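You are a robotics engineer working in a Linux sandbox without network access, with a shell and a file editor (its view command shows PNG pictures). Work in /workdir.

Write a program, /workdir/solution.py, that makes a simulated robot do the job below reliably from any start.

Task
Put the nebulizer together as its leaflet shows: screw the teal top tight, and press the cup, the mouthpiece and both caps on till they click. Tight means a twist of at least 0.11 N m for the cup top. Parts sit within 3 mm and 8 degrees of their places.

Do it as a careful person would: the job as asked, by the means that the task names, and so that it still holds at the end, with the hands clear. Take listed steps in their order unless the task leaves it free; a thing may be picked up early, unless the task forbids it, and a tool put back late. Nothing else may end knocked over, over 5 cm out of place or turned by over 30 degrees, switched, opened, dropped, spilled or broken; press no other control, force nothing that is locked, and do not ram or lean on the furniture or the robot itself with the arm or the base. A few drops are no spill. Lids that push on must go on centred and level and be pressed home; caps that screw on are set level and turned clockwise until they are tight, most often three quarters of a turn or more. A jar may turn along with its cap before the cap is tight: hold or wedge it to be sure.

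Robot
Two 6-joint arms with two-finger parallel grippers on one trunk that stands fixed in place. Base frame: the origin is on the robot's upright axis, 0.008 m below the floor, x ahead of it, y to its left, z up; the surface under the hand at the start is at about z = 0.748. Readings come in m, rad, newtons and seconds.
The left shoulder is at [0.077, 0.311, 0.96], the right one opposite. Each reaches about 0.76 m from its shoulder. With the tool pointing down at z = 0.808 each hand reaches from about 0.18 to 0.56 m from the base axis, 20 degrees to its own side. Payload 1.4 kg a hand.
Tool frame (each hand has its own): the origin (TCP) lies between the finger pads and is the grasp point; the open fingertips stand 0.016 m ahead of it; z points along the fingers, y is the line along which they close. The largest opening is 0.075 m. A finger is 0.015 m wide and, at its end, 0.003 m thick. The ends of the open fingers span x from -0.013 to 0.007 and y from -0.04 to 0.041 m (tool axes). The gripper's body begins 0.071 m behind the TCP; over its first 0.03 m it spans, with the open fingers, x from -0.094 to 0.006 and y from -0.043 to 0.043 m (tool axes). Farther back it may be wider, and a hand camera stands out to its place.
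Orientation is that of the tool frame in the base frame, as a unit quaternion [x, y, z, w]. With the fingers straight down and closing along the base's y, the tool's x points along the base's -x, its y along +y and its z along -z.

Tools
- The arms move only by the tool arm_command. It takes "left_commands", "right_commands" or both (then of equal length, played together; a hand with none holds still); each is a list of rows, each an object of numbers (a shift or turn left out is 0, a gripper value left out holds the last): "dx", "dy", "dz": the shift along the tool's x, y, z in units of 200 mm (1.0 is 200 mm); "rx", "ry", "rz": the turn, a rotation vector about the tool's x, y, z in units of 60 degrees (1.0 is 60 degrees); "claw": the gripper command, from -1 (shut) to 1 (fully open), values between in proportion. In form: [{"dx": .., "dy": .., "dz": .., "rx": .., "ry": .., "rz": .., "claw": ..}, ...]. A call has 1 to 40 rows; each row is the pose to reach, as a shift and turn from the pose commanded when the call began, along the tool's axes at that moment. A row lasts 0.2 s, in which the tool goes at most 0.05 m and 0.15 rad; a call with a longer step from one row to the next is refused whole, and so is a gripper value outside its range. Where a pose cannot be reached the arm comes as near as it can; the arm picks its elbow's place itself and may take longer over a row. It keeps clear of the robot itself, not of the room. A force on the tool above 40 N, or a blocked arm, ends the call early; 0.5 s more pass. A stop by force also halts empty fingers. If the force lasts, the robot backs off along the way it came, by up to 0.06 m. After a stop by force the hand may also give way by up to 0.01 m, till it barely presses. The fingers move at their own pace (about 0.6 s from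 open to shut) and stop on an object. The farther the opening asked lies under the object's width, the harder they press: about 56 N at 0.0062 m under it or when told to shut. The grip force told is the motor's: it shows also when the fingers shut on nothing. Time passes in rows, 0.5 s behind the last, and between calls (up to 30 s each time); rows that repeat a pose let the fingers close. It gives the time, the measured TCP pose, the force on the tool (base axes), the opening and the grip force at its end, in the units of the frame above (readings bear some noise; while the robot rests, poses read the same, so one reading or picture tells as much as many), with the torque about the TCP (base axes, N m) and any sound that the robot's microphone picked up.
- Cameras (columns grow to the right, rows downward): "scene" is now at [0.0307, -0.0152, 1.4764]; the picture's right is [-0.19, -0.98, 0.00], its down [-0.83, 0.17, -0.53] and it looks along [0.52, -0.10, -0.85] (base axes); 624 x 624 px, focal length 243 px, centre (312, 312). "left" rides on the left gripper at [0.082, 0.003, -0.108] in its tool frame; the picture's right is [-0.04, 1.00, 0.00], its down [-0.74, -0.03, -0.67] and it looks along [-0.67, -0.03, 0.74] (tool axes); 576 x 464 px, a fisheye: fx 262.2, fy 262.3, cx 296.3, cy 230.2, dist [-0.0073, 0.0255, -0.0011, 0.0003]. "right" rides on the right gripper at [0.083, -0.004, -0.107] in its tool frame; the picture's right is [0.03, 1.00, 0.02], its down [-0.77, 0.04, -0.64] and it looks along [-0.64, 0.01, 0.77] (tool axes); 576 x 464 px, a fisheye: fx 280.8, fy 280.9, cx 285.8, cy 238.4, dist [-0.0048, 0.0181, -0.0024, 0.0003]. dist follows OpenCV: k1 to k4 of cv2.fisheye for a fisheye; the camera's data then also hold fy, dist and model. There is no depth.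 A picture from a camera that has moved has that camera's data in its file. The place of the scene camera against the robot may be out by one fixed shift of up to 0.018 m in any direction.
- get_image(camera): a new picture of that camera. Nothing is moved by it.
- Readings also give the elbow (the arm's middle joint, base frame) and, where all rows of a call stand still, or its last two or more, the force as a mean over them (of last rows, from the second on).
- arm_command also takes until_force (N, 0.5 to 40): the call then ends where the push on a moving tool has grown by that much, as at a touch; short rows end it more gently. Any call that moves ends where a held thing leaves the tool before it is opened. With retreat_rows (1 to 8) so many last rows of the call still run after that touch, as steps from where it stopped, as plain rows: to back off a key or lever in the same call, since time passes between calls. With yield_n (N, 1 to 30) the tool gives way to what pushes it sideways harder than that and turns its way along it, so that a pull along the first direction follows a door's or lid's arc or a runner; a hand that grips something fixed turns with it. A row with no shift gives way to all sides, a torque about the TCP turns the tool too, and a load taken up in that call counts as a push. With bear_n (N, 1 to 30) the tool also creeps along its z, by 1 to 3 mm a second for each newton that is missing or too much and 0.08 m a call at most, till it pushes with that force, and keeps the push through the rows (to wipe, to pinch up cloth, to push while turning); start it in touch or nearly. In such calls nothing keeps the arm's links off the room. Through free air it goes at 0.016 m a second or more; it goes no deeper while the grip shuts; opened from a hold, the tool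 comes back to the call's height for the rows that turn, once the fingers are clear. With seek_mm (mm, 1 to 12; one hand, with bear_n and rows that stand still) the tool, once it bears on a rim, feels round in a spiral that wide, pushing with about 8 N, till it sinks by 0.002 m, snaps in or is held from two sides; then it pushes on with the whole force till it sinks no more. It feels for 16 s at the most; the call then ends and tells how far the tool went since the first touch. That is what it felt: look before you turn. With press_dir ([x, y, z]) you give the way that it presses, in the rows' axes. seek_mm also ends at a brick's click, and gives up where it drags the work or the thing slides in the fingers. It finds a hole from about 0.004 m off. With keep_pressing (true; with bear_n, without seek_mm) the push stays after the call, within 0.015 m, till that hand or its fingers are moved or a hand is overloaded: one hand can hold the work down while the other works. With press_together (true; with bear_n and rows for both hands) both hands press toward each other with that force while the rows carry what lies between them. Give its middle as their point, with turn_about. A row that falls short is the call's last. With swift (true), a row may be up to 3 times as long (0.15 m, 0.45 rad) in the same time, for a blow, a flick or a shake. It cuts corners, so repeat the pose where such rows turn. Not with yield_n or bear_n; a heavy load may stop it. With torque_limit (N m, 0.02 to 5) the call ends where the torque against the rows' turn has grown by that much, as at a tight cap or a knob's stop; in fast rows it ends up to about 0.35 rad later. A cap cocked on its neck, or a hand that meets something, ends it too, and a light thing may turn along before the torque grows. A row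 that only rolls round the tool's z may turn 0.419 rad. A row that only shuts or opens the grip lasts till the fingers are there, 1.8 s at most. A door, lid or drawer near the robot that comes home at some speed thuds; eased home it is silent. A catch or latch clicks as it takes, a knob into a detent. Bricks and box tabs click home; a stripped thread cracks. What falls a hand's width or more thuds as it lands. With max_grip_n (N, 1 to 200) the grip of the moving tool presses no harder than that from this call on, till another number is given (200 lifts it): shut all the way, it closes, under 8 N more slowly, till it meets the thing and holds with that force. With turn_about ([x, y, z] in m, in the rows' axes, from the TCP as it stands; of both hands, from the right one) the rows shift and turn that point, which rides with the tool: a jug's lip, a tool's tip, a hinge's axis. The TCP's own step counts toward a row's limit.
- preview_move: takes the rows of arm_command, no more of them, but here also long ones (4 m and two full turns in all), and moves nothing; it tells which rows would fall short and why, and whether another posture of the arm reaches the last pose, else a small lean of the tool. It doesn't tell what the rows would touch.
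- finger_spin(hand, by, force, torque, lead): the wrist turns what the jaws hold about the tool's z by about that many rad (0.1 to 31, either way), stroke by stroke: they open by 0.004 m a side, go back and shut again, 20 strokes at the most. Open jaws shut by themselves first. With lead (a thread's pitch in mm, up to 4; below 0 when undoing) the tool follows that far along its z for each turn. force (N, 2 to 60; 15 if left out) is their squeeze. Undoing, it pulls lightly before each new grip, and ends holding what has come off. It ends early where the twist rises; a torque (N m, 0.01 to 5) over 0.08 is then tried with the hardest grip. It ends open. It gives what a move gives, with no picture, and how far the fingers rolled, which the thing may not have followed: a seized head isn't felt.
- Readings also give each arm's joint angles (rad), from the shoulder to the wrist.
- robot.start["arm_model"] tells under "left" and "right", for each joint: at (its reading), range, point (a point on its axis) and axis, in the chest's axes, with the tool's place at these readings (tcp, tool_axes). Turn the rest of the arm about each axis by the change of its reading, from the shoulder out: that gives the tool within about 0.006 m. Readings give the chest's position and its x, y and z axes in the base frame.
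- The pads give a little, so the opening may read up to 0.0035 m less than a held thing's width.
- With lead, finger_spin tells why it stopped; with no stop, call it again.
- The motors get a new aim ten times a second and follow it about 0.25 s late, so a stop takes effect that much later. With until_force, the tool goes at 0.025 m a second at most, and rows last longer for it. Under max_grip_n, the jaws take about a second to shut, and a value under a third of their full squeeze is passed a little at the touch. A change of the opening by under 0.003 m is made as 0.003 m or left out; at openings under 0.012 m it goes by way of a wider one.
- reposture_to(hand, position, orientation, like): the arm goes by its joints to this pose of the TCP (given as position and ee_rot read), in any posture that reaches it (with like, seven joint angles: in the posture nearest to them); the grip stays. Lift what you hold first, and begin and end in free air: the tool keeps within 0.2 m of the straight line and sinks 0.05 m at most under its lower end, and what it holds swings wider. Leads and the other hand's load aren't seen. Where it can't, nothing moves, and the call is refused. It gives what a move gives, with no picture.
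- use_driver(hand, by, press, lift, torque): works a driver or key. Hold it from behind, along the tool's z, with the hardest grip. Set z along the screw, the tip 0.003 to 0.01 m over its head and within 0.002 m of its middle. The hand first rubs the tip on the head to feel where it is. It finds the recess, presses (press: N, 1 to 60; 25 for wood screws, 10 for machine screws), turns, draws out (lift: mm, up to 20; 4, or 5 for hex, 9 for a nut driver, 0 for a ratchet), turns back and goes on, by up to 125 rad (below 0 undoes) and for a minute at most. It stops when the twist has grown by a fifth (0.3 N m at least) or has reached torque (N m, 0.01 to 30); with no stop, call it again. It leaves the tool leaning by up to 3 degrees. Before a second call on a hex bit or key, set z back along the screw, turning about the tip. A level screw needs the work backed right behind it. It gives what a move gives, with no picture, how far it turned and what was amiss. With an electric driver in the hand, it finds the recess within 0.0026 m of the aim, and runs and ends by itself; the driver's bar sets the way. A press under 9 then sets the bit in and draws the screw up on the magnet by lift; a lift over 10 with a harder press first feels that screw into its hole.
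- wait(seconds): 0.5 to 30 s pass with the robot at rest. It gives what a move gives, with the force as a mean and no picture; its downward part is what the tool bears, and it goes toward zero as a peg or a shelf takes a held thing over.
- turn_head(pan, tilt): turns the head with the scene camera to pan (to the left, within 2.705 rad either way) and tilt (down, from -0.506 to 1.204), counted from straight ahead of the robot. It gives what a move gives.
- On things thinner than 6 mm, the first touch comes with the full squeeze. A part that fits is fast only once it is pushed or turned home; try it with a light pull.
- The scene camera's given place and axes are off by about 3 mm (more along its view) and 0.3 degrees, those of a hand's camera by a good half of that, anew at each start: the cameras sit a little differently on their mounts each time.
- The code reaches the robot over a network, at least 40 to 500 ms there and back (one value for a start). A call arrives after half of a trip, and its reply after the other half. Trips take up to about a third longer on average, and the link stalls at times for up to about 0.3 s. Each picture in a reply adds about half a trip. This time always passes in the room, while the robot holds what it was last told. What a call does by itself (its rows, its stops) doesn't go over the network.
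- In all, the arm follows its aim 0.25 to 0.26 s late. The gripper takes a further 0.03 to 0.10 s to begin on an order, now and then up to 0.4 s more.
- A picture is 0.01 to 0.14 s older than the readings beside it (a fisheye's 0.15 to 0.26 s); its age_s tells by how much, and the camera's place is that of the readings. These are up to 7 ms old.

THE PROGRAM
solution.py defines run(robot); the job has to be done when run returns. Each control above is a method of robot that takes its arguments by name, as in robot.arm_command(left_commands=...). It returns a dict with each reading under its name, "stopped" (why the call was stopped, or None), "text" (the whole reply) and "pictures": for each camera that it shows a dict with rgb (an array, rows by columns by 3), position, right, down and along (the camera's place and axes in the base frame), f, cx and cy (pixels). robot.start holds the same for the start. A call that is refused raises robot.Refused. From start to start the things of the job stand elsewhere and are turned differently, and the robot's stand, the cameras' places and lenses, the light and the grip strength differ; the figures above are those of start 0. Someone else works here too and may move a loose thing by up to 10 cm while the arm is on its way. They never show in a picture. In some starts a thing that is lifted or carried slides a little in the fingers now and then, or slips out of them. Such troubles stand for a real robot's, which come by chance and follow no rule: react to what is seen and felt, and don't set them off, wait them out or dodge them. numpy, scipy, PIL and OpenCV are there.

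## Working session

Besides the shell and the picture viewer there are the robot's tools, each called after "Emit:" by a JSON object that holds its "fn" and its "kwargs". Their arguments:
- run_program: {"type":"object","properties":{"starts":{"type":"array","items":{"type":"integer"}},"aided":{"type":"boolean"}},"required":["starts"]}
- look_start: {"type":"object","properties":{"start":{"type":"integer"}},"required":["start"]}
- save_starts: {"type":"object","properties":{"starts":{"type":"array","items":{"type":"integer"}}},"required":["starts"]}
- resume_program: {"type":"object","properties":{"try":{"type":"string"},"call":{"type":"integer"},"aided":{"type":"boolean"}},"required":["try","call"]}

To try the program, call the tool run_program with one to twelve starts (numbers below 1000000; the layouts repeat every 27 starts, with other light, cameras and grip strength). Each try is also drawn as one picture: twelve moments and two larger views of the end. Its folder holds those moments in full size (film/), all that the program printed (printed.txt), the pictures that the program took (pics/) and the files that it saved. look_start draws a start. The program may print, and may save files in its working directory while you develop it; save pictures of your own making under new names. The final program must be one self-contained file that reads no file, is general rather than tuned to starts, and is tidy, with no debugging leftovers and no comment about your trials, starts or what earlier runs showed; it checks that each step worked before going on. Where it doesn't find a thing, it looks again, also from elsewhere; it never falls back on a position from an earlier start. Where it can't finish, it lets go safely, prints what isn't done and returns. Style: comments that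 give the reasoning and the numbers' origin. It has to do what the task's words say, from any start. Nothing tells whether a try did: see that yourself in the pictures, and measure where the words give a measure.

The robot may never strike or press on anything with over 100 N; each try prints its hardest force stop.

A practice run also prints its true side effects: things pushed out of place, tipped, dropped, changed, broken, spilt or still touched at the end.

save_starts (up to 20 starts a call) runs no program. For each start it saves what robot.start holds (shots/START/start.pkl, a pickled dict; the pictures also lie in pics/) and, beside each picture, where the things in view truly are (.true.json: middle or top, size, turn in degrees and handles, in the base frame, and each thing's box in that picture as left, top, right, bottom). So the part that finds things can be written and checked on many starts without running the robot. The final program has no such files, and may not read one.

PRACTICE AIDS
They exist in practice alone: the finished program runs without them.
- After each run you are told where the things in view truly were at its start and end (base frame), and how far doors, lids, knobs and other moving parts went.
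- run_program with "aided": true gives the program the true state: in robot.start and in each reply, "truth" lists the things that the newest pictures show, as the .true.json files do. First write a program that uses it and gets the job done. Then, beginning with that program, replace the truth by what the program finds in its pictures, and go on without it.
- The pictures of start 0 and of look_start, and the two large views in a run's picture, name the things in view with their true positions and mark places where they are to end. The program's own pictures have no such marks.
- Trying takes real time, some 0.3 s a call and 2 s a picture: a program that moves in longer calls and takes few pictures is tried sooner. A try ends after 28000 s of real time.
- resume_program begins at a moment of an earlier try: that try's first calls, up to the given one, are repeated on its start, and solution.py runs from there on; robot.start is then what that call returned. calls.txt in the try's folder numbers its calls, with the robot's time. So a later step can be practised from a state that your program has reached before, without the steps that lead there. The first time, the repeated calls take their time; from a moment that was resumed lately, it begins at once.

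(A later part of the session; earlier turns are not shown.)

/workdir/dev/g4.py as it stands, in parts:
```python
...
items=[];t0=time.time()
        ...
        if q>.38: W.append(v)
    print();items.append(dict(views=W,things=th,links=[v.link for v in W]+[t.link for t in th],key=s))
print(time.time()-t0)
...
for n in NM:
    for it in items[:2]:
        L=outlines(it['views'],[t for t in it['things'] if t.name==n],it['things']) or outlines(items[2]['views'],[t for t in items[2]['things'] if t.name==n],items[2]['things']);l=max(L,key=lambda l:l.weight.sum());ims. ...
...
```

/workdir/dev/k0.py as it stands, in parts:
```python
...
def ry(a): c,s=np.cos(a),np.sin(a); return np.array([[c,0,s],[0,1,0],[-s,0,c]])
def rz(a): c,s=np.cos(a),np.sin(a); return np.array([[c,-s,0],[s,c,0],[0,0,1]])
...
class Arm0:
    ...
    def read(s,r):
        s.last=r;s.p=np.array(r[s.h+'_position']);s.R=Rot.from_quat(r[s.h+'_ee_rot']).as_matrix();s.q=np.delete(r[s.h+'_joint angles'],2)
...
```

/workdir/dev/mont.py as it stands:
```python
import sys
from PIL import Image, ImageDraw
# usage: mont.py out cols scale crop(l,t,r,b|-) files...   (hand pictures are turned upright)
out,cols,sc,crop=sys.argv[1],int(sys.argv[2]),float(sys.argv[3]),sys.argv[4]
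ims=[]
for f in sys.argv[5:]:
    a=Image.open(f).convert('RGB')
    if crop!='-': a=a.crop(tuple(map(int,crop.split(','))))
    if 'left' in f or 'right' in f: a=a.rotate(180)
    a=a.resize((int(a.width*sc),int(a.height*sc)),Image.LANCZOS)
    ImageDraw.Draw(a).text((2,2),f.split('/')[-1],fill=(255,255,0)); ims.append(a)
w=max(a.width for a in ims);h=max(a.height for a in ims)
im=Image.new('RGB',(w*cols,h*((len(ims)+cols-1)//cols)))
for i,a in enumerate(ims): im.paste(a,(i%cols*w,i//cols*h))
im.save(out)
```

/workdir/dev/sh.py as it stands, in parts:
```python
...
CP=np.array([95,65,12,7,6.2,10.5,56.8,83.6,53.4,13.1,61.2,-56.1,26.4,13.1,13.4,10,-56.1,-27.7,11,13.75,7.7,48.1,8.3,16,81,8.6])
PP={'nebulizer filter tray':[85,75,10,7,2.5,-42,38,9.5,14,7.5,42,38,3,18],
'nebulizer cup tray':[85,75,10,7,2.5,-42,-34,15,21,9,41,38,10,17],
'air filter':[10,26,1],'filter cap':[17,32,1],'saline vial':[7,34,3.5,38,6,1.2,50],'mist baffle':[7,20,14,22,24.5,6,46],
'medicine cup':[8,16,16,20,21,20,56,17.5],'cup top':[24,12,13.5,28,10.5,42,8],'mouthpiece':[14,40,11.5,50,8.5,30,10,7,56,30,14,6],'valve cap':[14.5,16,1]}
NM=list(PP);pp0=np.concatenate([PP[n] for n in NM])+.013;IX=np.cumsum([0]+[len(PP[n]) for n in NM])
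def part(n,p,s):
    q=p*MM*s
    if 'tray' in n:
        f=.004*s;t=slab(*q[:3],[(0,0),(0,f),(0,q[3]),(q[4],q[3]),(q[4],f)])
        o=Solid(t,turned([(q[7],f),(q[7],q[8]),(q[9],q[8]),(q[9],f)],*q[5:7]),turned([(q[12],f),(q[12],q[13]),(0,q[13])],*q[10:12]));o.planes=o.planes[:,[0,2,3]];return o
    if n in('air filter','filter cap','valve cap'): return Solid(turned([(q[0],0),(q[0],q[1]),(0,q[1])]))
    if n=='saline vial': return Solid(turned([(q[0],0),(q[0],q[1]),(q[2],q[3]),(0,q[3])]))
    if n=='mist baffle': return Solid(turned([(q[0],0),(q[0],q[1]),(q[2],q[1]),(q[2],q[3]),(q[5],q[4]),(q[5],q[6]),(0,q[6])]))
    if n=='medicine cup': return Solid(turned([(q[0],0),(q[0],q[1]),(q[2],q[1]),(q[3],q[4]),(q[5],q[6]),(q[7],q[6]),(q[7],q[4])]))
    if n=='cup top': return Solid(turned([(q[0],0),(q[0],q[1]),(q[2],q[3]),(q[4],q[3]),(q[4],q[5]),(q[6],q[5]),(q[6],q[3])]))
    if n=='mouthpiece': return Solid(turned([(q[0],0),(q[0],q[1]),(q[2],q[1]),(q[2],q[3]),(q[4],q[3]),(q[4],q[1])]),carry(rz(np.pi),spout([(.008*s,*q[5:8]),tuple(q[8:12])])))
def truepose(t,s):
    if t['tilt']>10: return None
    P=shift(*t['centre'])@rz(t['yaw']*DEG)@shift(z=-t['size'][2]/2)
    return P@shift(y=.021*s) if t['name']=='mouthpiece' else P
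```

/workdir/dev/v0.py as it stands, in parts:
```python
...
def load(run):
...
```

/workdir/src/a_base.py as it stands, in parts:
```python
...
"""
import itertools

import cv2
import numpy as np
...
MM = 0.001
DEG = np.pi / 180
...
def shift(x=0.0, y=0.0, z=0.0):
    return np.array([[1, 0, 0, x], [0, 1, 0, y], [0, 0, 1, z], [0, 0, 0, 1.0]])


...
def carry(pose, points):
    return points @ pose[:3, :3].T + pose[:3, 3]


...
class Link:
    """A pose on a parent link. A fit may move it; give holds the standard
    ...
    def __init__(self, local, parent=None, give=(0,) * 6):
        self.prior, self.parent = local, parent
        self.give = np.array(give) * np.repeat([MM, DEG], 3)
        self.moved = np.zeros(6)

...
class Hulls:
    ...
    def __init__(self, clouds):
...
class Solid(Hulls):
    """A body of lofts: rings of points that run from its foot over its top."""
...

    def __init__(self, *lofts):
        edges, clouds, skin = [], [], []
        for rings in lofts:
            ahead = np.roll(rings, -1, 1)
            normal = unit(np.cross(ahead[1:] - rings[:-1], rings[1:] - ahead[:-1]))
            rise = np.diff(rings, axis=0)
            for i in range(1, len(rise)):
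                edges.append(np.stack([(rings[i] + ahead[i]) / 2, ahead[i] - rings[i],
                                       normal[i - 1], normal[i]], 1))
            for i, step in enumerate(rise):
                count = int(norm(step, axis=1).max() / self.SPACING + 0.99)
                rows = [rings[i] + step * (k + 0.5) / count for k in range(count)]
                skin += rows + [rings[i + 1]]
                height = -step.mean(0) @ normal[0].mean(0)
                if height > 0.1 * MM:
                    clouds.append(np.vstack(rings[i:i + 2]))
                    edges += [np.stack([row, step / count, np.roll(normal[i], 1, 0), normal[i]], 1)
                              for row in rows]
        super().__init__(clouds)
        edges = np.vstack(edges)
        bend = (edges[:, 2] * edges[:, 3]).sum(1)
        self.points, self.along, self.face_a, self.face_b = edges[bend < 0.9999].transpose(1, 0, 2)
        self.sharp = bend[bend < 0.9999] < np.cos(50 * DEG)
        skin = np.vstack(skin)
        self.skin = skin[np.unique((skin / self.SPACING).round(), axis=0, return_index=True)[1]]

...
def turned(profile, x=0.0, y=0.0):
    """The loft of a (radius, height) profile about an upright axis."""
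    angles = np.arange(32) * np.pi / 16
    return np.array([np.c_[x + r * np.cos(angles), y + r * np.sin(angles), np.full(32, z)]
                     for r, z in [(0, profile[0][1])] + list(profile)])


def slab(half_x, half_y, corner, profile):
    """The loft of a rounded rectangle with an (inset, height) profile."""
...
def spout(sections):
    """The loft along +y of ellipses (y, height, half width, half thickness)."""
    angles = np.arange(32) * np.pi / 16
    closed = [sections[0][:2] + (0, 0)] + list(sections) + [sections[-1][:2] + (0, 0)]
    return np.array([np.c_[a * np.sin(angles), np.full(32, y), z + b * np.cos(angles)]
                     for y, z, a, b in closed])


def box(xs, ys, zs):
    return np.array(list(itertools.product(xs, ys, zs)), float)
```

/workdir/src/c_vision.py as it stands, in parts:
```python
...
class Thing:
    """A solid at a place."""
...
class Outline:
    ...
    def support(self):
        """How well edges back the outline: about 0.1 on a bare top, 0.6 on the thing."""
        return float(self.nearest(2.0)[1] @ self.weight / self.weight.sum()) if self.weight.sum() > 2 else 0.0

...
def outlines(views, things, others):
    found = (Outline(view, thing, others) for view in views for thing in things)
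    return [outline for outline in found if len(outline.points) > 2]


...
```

View /tmp/a.png

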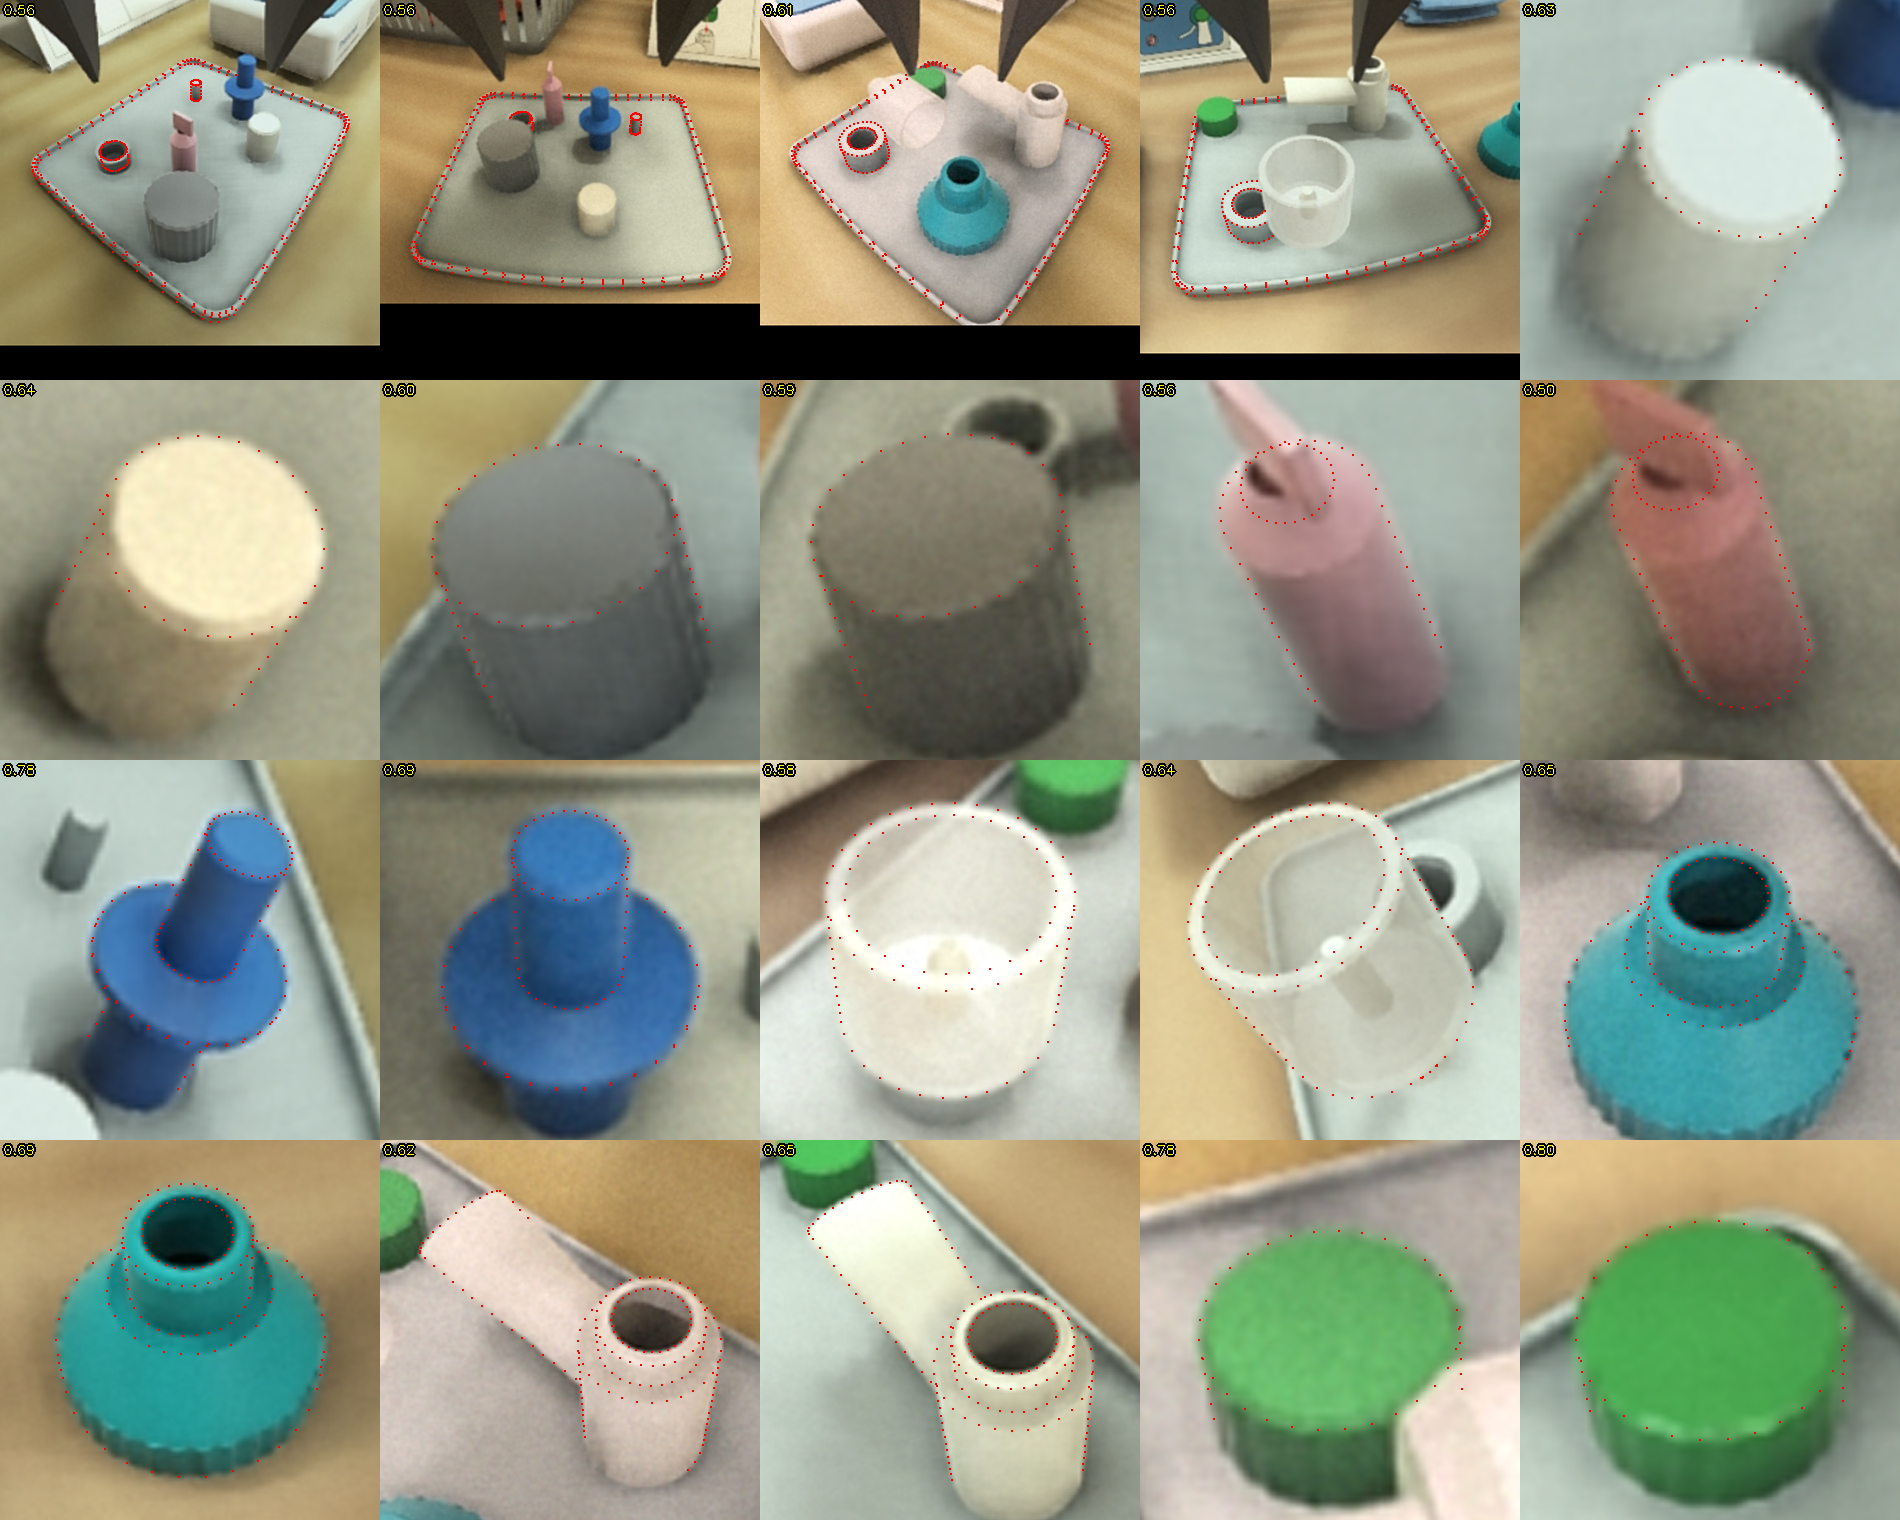

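```bash
cd /workdir/dev; python - <<'E'
s=open('sh.py').read()
s=s.replace("o.planes[:,[0,2,3]]","o.planes[:,[1,2]]").replace("[(0,0),(0,f),(0,q[3]),(q[4],q[3]),(q[4],f)]","[(0,0),(0,q[3])]")
s=s.replace("'mouthpiece':[14,40,11.5,50,8.5,30,10,7,56,30,14,6]","'mouthpiece':[14,40,10.5,50,7.6,27,9,8,56,38,13.5,4.5,43]").replace("(q[0],q[1]),(q[2],q[1]),(q[2],q[3]),(q[4],q[3]),(q[4],q[1])","(q[0],q[1]),(q[2],q[12]),(q[2],q[3]),(q[4],q[3]),(q[4],q[1])")
s=s.replace("[85,75,10,7,2.5,-42,38,9.5,14,7.5,42,38,3,18]","[85,75,12,7,2.5,-42,36,10.5,14,7.5,42,36,3.6,18]").replace("[85,75,10,7,2.5,-42,-34,15,21,9,41,38,10,17]","[85,75,12,7,2.5,-42,-34.5,15,21,9,42,37,10,18]")
s=s.replace("[7,20,14,22,24.5,6,46]","[7.6,22,14,23.5,26,6,45.5]").replace("[24,12,13.5,28,10.5,42,8]","[24,12,14,27,10.4,41.5,7.2]")
s=s.replace("    if t['tilt']>10: return None\n","    if t['tilt']>10: return shift(*t['centre'])@rz(t['yaw']*DEG)@ry(np.pi/2)@shift(z=-t['size'][2]/2)\n")
open('sh.py','w').write(s)
s=open('g4.py').read()
s=s.replace("    print();items","""    if T['medicine cup']['tilt']>10:
        t=T['medicine cup'];c=[]
        for y in range(0,360,6):
            x=Thing(t['name'],B[t['name']],Link(truepose(dict(t,yaw=y),s),give=(2,2,1,3,3,0)));c.append((sum(l.support()*l.weight.sum() for l in outlines(W,[x],[])),y,x))
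        b=max(c,key=lambda c:c[0]);print(b[:2],t['yaw']);th.append(b[2])
    print();items""")
s=s.replace("for it in items[:2]:","for it in items[:2]+items[2:3]*(n in('medicine cup','mouthpiece')):\n        if 'tray' in n and it is items[1]: continue")
open('g4.py','w').write(s)
E
time python g4.py
```

```text
0.73 0.72 0.73 0.61 0.65 0.61 0.65 0.6 0.65 0.65 0.65 0.64 0.61 0.58 0.61 0.6 0.61 0.62 0.61 0.68 0.69 0.69 (np.float64(377.583063884808), 270) 50.0

0.63 0.63 0.62 0.61 0.58 0.55 0.59 0.58 0.59 0.55 0.59 0.63 0.61 0.57 0.59 0.6 0.63 0.65 0.69 0.67 0.67 0.53 
0.69 0.69 0.69 0.62 0.58 0.61 0.61 0.58 0.57 0.62 0.61 0.57 0.59 0.59 0.59 0.57 0.6 0.62 0.63 0.61 
0.69 0.67 0.66 0.68 0.71 0.67 0.62 0.66 0.67 0.71 
0.67 0.62 0.65 0.66 0.68 0.64 0.59 0.62 0.64 0.71 
25.925360679626465
nebulizer filter tray [ 84.97  73.99  11.43   7.4    2.51 -42.    35.63  10.09  12.72   7.29  41.92  36.43   3.64  18.05] [0.07 0.07 0.21 0.11 2.   0.07 0.1  0.05 0.14 0.07 0.1  0.13 0.06 0.27]
nebulizer cup tray [ 84.78  74.9   11.99   7.59   2.51 -41.66 -34.44  14.75  21.16   9.37  41.85  36.62  10.1   19.17] [0.07 0.07 0.22 0.13 2.   0.1  0.1  0.05 0.17 0.07 0.15 0.23 0.11 0.31]
air filter [ 9.67 24.64  1.01] [0.03 0.14 2.  ]
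filter cap [17.06 30.89  1.01] [0.03 0.14 2.  ]
saline vial [ 6.7  33.78  2.89 38.88  6.01  1.21 50.01] [0.03 0.22 0.11 0.21 2.   2.   2.  ]
mist baffle [ 7.73 22.87 14.1  23.37 25.82  5.77 45.12] [0.06 0.14 0.04 0.13 0.2  0.03 0.14]
medicine cup [ 7.8  15.59 16.14 20.05 21.5  19.85 55.49 16.85] [0.12 0.2  0.2  0.07 0.28 0.05 0.15 0.06]
cup top [24.12 11.75 13.91 26.84 10.31 41.42  7.16] [0.06 0.28 0.08 0.2  0.04 0.16 0.05]
mouthpiece [14.06 42.19 10.43 49.81  7.54 26.12  8.77  9.06 56.16 37.7  13.55  4.14 42.33] [0.04 0.22 0.05 0.19 0.06 0.63 0.25 1.52 0.09 0.24 0.13 0.2  0.3 ]
valve cap [14.38 14.69  1.01] [0.04 0.13 2.  ]Traceback (most recent call last):
  File "/workdir/dev/g4.py", line 31, in <module>
    L=outlines(it['views'],[t for t in it['things'] if t.name==n],it['things']) or outlines(items[2]['views'],[t for t in items[2]['things'] if t.name==n],items[2]['things']);l=max(L,key=lambda l:l.weight.sum());ims.append(zoomon(l.view,[l],380,f'{l.support():.2f}'))
                                                                                                                                                                                 ~~~^^^^^^^^^^^^^^^^^^^^^^^^^^^^^^^
ValueError: max() iterable argument is empty

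real	1m8.900s
user	1m48.611s
sys	0m2.162s
```

View /tmp/a.png

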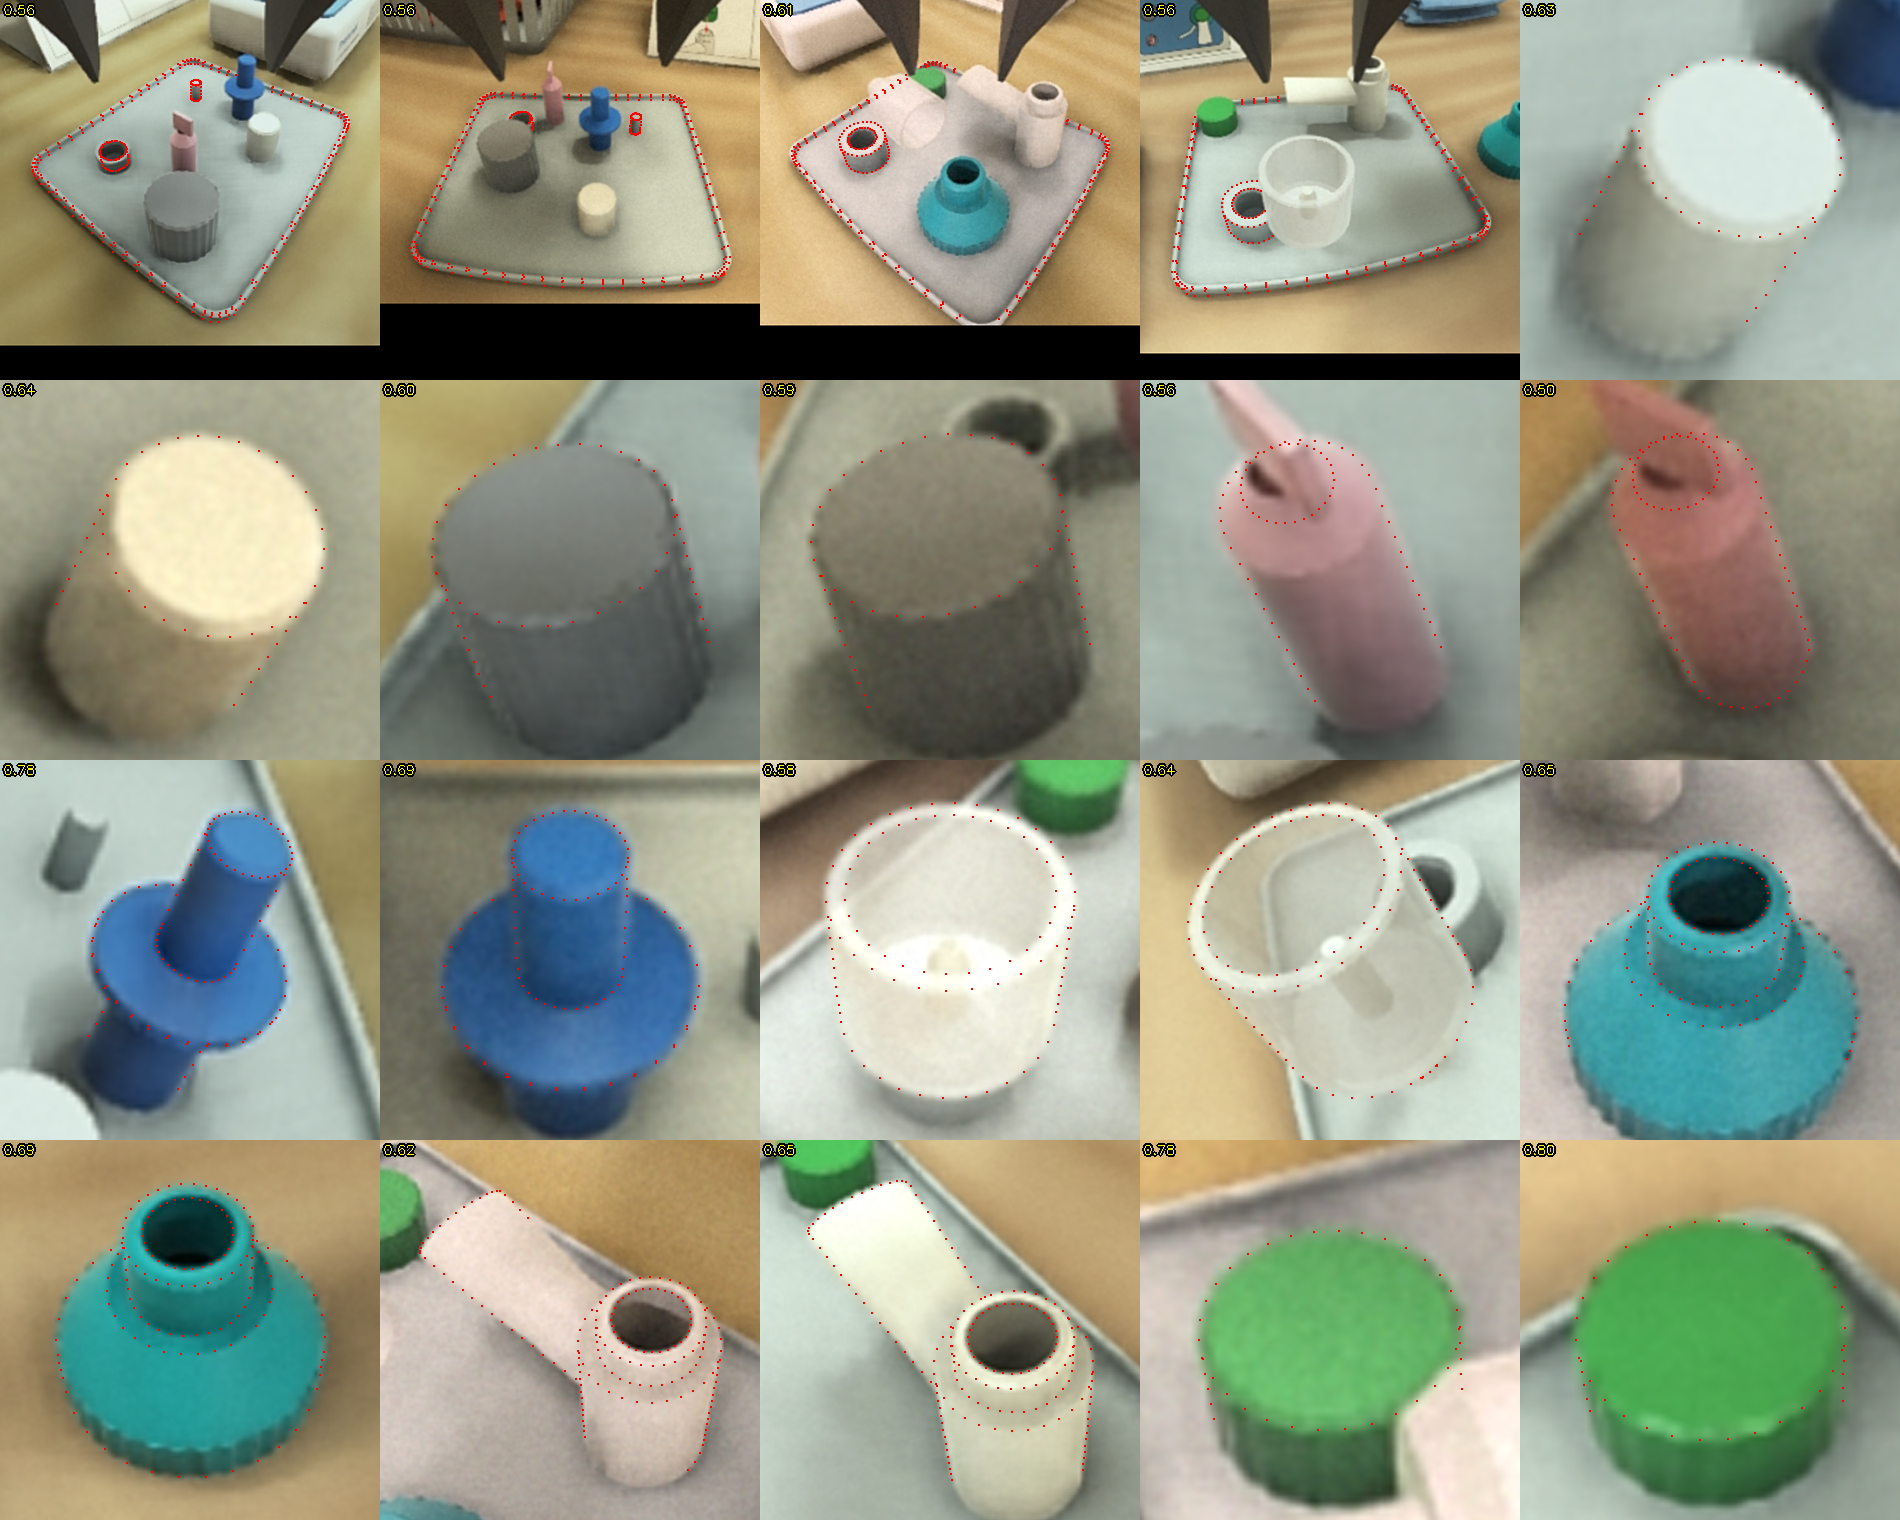

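```bash
cd /workdir/src; python - <<'E'
s=open('a_base.py').read()
s=s.replace('''    def __init__(self, *lofts):
        edges, clouds, skin = [], [], []''','''    def __init__(self, *lofts, creases_above=-1.0, hides_above=-1.0):
        edges, clouds, skin = [], [], []''')
s=s.replace("        super().__init__(clouds)\n","        super().__init__([c for c in clouds if c[:, 2].max() > hides_above])\n")
s=s.replace("self.sharp = bend[bend < 0.9999] < np.cos(50 * DEG)","self.sharp = (bend[bend < 0.9999] < np.cos(50 * DEG)) & (self.points[:, 2] > creases_above)")
s=s.replace('''    """The loft along +y of ellipses (y, height, half width, half thickness)."""''','''    """The loft along -y of ellipses (distance, height, half width, half thickness)."""''')
s=s.replace("np.c_[a * np.sin(angles), np.full(32, y), z","np.c_[-a * np.sin(angles), np.full(32, -y), z")
s=s.replace("import itertools\n","import itertools\nfrom dataclasses import dataclass\n")
open('a_base.py','w').write(s)
E
cat > b_shapes.py <<'E'


# ---------------------------------------------------------------- the things
# Shapes are in mm, measured by fitting outlines to pictures. A set of parts is
# some percent larger or smaller as a whole; that scale is measured on the spot.

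@dataclass(frozen=True)
class Kind:
    """What is known beforehand about a part. Heights count from its foot."""
    profile: tuple      # (radius, height) from the foot over the top
    height: float
    grips: tuple        # (radius, lowest, highest) of the walls it may be held by
    rests: tuple        # tilts in degrees, other than upright, at which it can lie
    colour: tuple       # log red/green, blue/green and brightness against a tray's floor
    socket: tuple       # where its axis belongs on the compressor
    seat: float         # the height of its foot over the table when it is home
    entry: float        # how far above that it first meets what takes it
    clicks: bool = False
    spout: tuple = ()


FILTER_SOCKET, VIAL_SOCKET, CUP_SOCKET = (-56.1, 26.4), (-56.1, -27.7), (48.1, 8.3)
PLATE = 61.2        # height of the compressor's blue plate
FLOOR = 4.0         # height of a tray's floor

# In the leaflet's order. Its view from above has the spout toward the
# compressor's front, which is -y of both.
KINDS = {
    "air filter": Kind(
        profile=((9.7, 0.6), (9.7, 25.3), (0, 25.3)), height=26,
        grips=((10, 1, 25),), rests=(90,), colour=(0.06, -0.06, 0.1),
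        socket=FILTER_SOCKET, seat=62, entry=13),
    "filter cap": Kind(
        profile=((17.05, 0.4), (17.05, 31.3), (0, 31.3)), height=32,
        grips=((17, 1, 31),), rests=(90,), colour=(0, 0, -0.6),
        socket=FILTER_SOCKET, seat=61, entry=27, clicks=True),
    "saline vial": Kind(
        profile=((6.7, 0.4), (6.7, 34.2), (2.9, 39.3), (0, 39.3)), height=50,
        grips=((7, 1, 34),), rests=(90,), colour=(0.35, 0.1, -0.1),
        socket=VIAL_SOCKET, seat=62, entry=13),
    "medicine cup": Kind(
        profile=((7.8, 0.3), (7.8, 15.9), (16.1, 15.9), (20, 21.8), (19.85, 55.8), (16.85, 55.8), (16.85, 22)),
        height=56, grips=((20, 22, 55),), rests=(90,), colour=(0.04, -0.02, 0.15),
        socket=CUP_SOCKET, seat=65, entry=16, clicks=True),
    "mist baffle": Kind(
        profile=((7.7, 0.4), (7.7, 23.3), (14.1, 23.3), (14.1, 23.8), (5.8, 26.2), (5.8, 45.5), (0, 45.5)),
        height=46, grips=((6, 27, 45.5),), rests=(75, 111), colour=(-0.8, 0.6, -0.6),
        socket=CUP_SOCKET, seat=86, entry=16),
    "cup top": Kind(
        profile=((24.1, 0.2), (24.1, 12), (13.9, 27), (10.3, 27), (10.3, 41.6), (7.2, 41.6), (7.2, 30)),
        height=42, grips=((10.5, 28, 41.5), (24, 1, 12)), rests=(115, 180), colour=(-1.2, 0.03, -0.5),
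        socket=CUP_SOCKET, seat=111, entry=10),
    "mouthpiece": Kind(
        profile=((14.05, 0.3), (14.05, 42.2), (10.4, 42.2), (10.4, 49.8), (7.5, 49.8), (7.5, 42)), height=50,
        grips=((14, 1, 42), (10.5, 42.5, 49.5)), rests=(90, -90), colour=(0.06, -0.04, 0.05),
        socket=CUP_SOCKET, seat=139, entry=14, clicks=True,
        spout=((8, 26.1, 8.8, 8.5), (56.2, 37.7, 13.55, 4.2))),
    "valve cap": Kind(
        profile=((14.4, 0.6), (14.4, 15.3), (0, 15.3)), height=16,
        grips=((14.5, 1, 15),), rests=(90,), colour=(-0.9, -0.8, -0.5),
        socket=CUP_SOCKET, seat=181, entry=8, clicks=True),
}

# Each tray's ring (x, y, outer radius, inner radius, top) and peg (x, y, radius, top).
TRAYS = {"filter tray": ((-42, 36, 10.1, 7.3, 13), (42, 36, 3.6, 18)),
         "cup tray": ((-42, -34.4, 14.8, 9.3, 21), (42, 36.4, 10.1, 19))}


def part_solid(kind, scale):
    lofts = [turned(kind.profile)] + ([spout(kind.spout)] if kind.spout else [])
    solid = Solid(*(loft * scale * MM for loft in lofts))
    if kind.height > max(z for _, z in kind.profile) + 2:
        # The vial's flat tab may face any way: it counts as an obstacle only.
        tab = turned([(6, kind.height - 5), (6, kind.height)]).reshape(-1, 3)[::3]
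        solid.skin = np.vstack([solid.skin, tab * scale * MM])
    return solid


def tube(x, y, outer, inner, foot, top):
    return turned([(outer, foot), (outer, top), (inner, top), (inner, top - 2)], x, y)


def tray_solid(name, scale):
    (*ring, ring_top), (x, y, radius, top) = TRAYS[name]
    lofts = (slab(85, 74.6, 12, [(0, 0), (0, 7.5), (2, 7.5)])[:-1], tube(*ring, FLOOR, ring_top),
             turned([(radius, FLOOR), (radius, top), (0, top)], x, y))
    return Solid(*(loft * scale * MM for loft in lofts), hides_above=10 * MM)


def compressor_solid(scale):
    body = [(6.2, 7), (1.8, 8.8), (0, 13.2), (0, 46.3), (1.4, 51.6), (5.2, 55.4), (10.5, 56.8)]
    lofts = (slab(95, 65, 12, body), slab(83.6, 53.4, 13.1, [(0, 56.8), (0, PLATE)]),
             tube(*FILTER_SOCKET, 13.1, 10, PLATE, 74.6), tube(*VIAL_SOCKET, 11, 7.7, PLATE, 75),
             tube(*CUP_SOCKET, 16, 8.6, PLATE, 81))
    return Solid(*(loft * scale * MM for loft in lofts), creases_above=(PLATE + 1) * scale * MM)


# --------------------------------------------------------------- the gripper
# Tool axes, mm. A finger's sections: z, front x, back x, thickness.

FINGER = ((-50, 7, -74, 22.5), (-13, 7, -27, 7), (15.3, 6, -5.7, 2.6))
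WIDEST = 0.075


def finger_loft(sign):
    rings = [np.array([(front, 0, z), (front, sign * thick, z), (back, sign * thick, z), (back, 0, z)])[::sign]
             for z, front, back, thick in FINGER]
    return np.array([[rings[0].mean(0)] * 4] + rings + [[rings[-1].mean(0)] * 4]) * MM


def finger_pieces(opening):
    pieces = []
    for sign in (1, -1):
        rings = finger_loft(sign)
        heel = np.array([(x, sign * y, z) for x, thick, z in ((-27, 7, -13), (-94, 16, -36), (-94, 25, -62), (7, 25, -62), (7, 22, -50))
                         for y in (0, thick)]) * MM
        pieces += [piece + [0, sign * opening / 2, 0] for piece in (np.vstack(rings[2:4]), np.vstack([rings[2], heel]))]
    return pieces


def body_pieces():
    """The rail block and the motor behind it."""
    return [box((-96, 7), (-46, 46), (-78, -51)) * MM, np.vstack(turned([(36, -210), (36, -75)], x=-44)[1:, ::4]) * MM]


def camera_pieces(mount):
    """The camera, a 22 mm cube behind its lens, and its stalk."""
    camera = carry(mount, box((-14, 14), (-14, 14), (-28, 3)) * MM)
    return [camera, np.vstack([camera.mean(0) + box(*[(-6 * MM, 6 * MM)] * 3), box((-10,), (-6, 6), (-150, -110)) * MM])]
E
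cd ..; python - <<'E'
import pickle,numpy as np
log=pickle.load(open('runs/007_start5/log.pkl','rb'))
print(log[5]['text']); print(log[0]['text'][-600:])
print({k:v for k,v in log[5].items() if k not in('text','truth')})
E
cd dev; python mont.py /tmp/m.png 3 1 - $(ls ../runs/006_start24/pics/*.png | grep -v 000_ | head -6)
```

```text
t: 11.2
left_position: [0.3013, 0.4008, 0.9796]
left_ee_rot: [-0.004, 1.0, 0.002, -0.003]
left_contact_force: [1.1, 0.4, 0.4]
left_torque: [0.0, 0.01, 0.03]
left_gripper_width: 0.075
left_gripper_force: 0.1
left_joint angles: [-0.337, 0.119, 0.0, 1.702, 1.325, 1.576, -0.332]
left_elbow: [0.108, 0.3168, 1.222]
right_position: [0.5425, -0.0008, 0.8764]
right_ee_rot: [-0.248, 0.919, 0.079, 0.294]
right_contact_force: [0.3, 0.0, 1.0]
right_torque: [-0.05, 0.0, 0.0]
right_gripper_width: 0.0
right_gripper_force: 37.6
right_joint angles: [0.559, 0.831, 0.0, 1.143, 0.548, 1.59, 0.026]
right_elbow: [0.242, -0.1858, 1.138]
right joints allow a turn about the tool's z of: [2.094, -2.094]
chest position: [0.0001, -0.0, 0.96]
chest axes: [[1.0, 0.0, 0.0], [0.0, 1.0, 0.0], [0.0, 0.0, 1.0]]
head pan, tilt: [-0.047, 0.874]
pper_width: 0.075
left_gripper_force: 0.1
left_joint angles: [0.532, 0.253, 0.0, 1.56, 1.33, 1.566, 0.527]
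left_elbow: [0.1339, 0.2559, 1.2159]
right_position: [0.2646, -0.462, 0.9731]
right_ee_rot: [0.001, 1.0, -0.004, -0.002]
right_contact_force: [-0.4, -0.6, -0.4]
right_torque: [-0.02, 0.0, -0.02]
right_gripper_width: 0.075
right_gripper_force: 0.0
right_joint angles: [-0.571, 0.093, 0.0, 1.758, 1.29, 1.58, -0.571]
right_elbow: [0.0971, -0.3239, 1.2231]
chest position: [0.0001, -0.0, 0.96]
chest axes: [[1.0, -0.0005, 0.0], [0.0005, 1.0, 0.0], [0.0, 0.0, 1.0]]
head pan, tilt: [-0.047, 0.874]
{'stopped': None, 't': 11.2, 'left_position': [0.3013, 0.4008, 0.9796], 'left_ee_rot': [-0.004, 1.0, 0.002, -0.003], 'left_contact_force': [1.1, 0.4, 0.4], 'left_torque': [0.0, 0.01, 0.03], 'left_gripper_width': 0.075, 'left_gripper_force': 0.1, 'left_joint angles': [-0.337, 0.119, 0.0, 1.702, 1.325, 1.576, -0.332], 'left_elbow': [0.108, 0.3168, 1.222], 'right_position': [0.5425, -0.0008, 0.8764], 'right_ee_rot': [-0.248, 0.919, 0.079, 0.294], 'right_contact_force': [0.3, 0.0, 1.0], 'right_torque': [-0.05, 0.0, 0.0], 'right_gripper_width': 0.0, 'right_gripper_force': 37.6, 'right_joint angles': [0.559, 0.831, 0.0, 1.143, 0.548, 1.59, 0.026], 'right_elbow': [0.242, -0.1858, 1.138], "right joints allow a turn about the tool's z of": [2.094, -2.094], 'chest position': [0.0001, -0.0, 0.96], 'chest axes': [[1.0, 0.0, 0.0], [0.0, 1.0, 0.0], [0.0, 0.0, 1.0]], 'head pan, tilt': [-0.047, 0.874], 'pictures': {}, 'hand': 'right', 'cmd': (array([ 0.54209569, -0.00284171,  0.86832779]), array([[-0.70940648, -0.5       ,  0.49673176],
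       [-0.40957602,  0.8660254 ,  0.28678822],
       [-0.57357644,  0.        , -0.81915204]]))}
```

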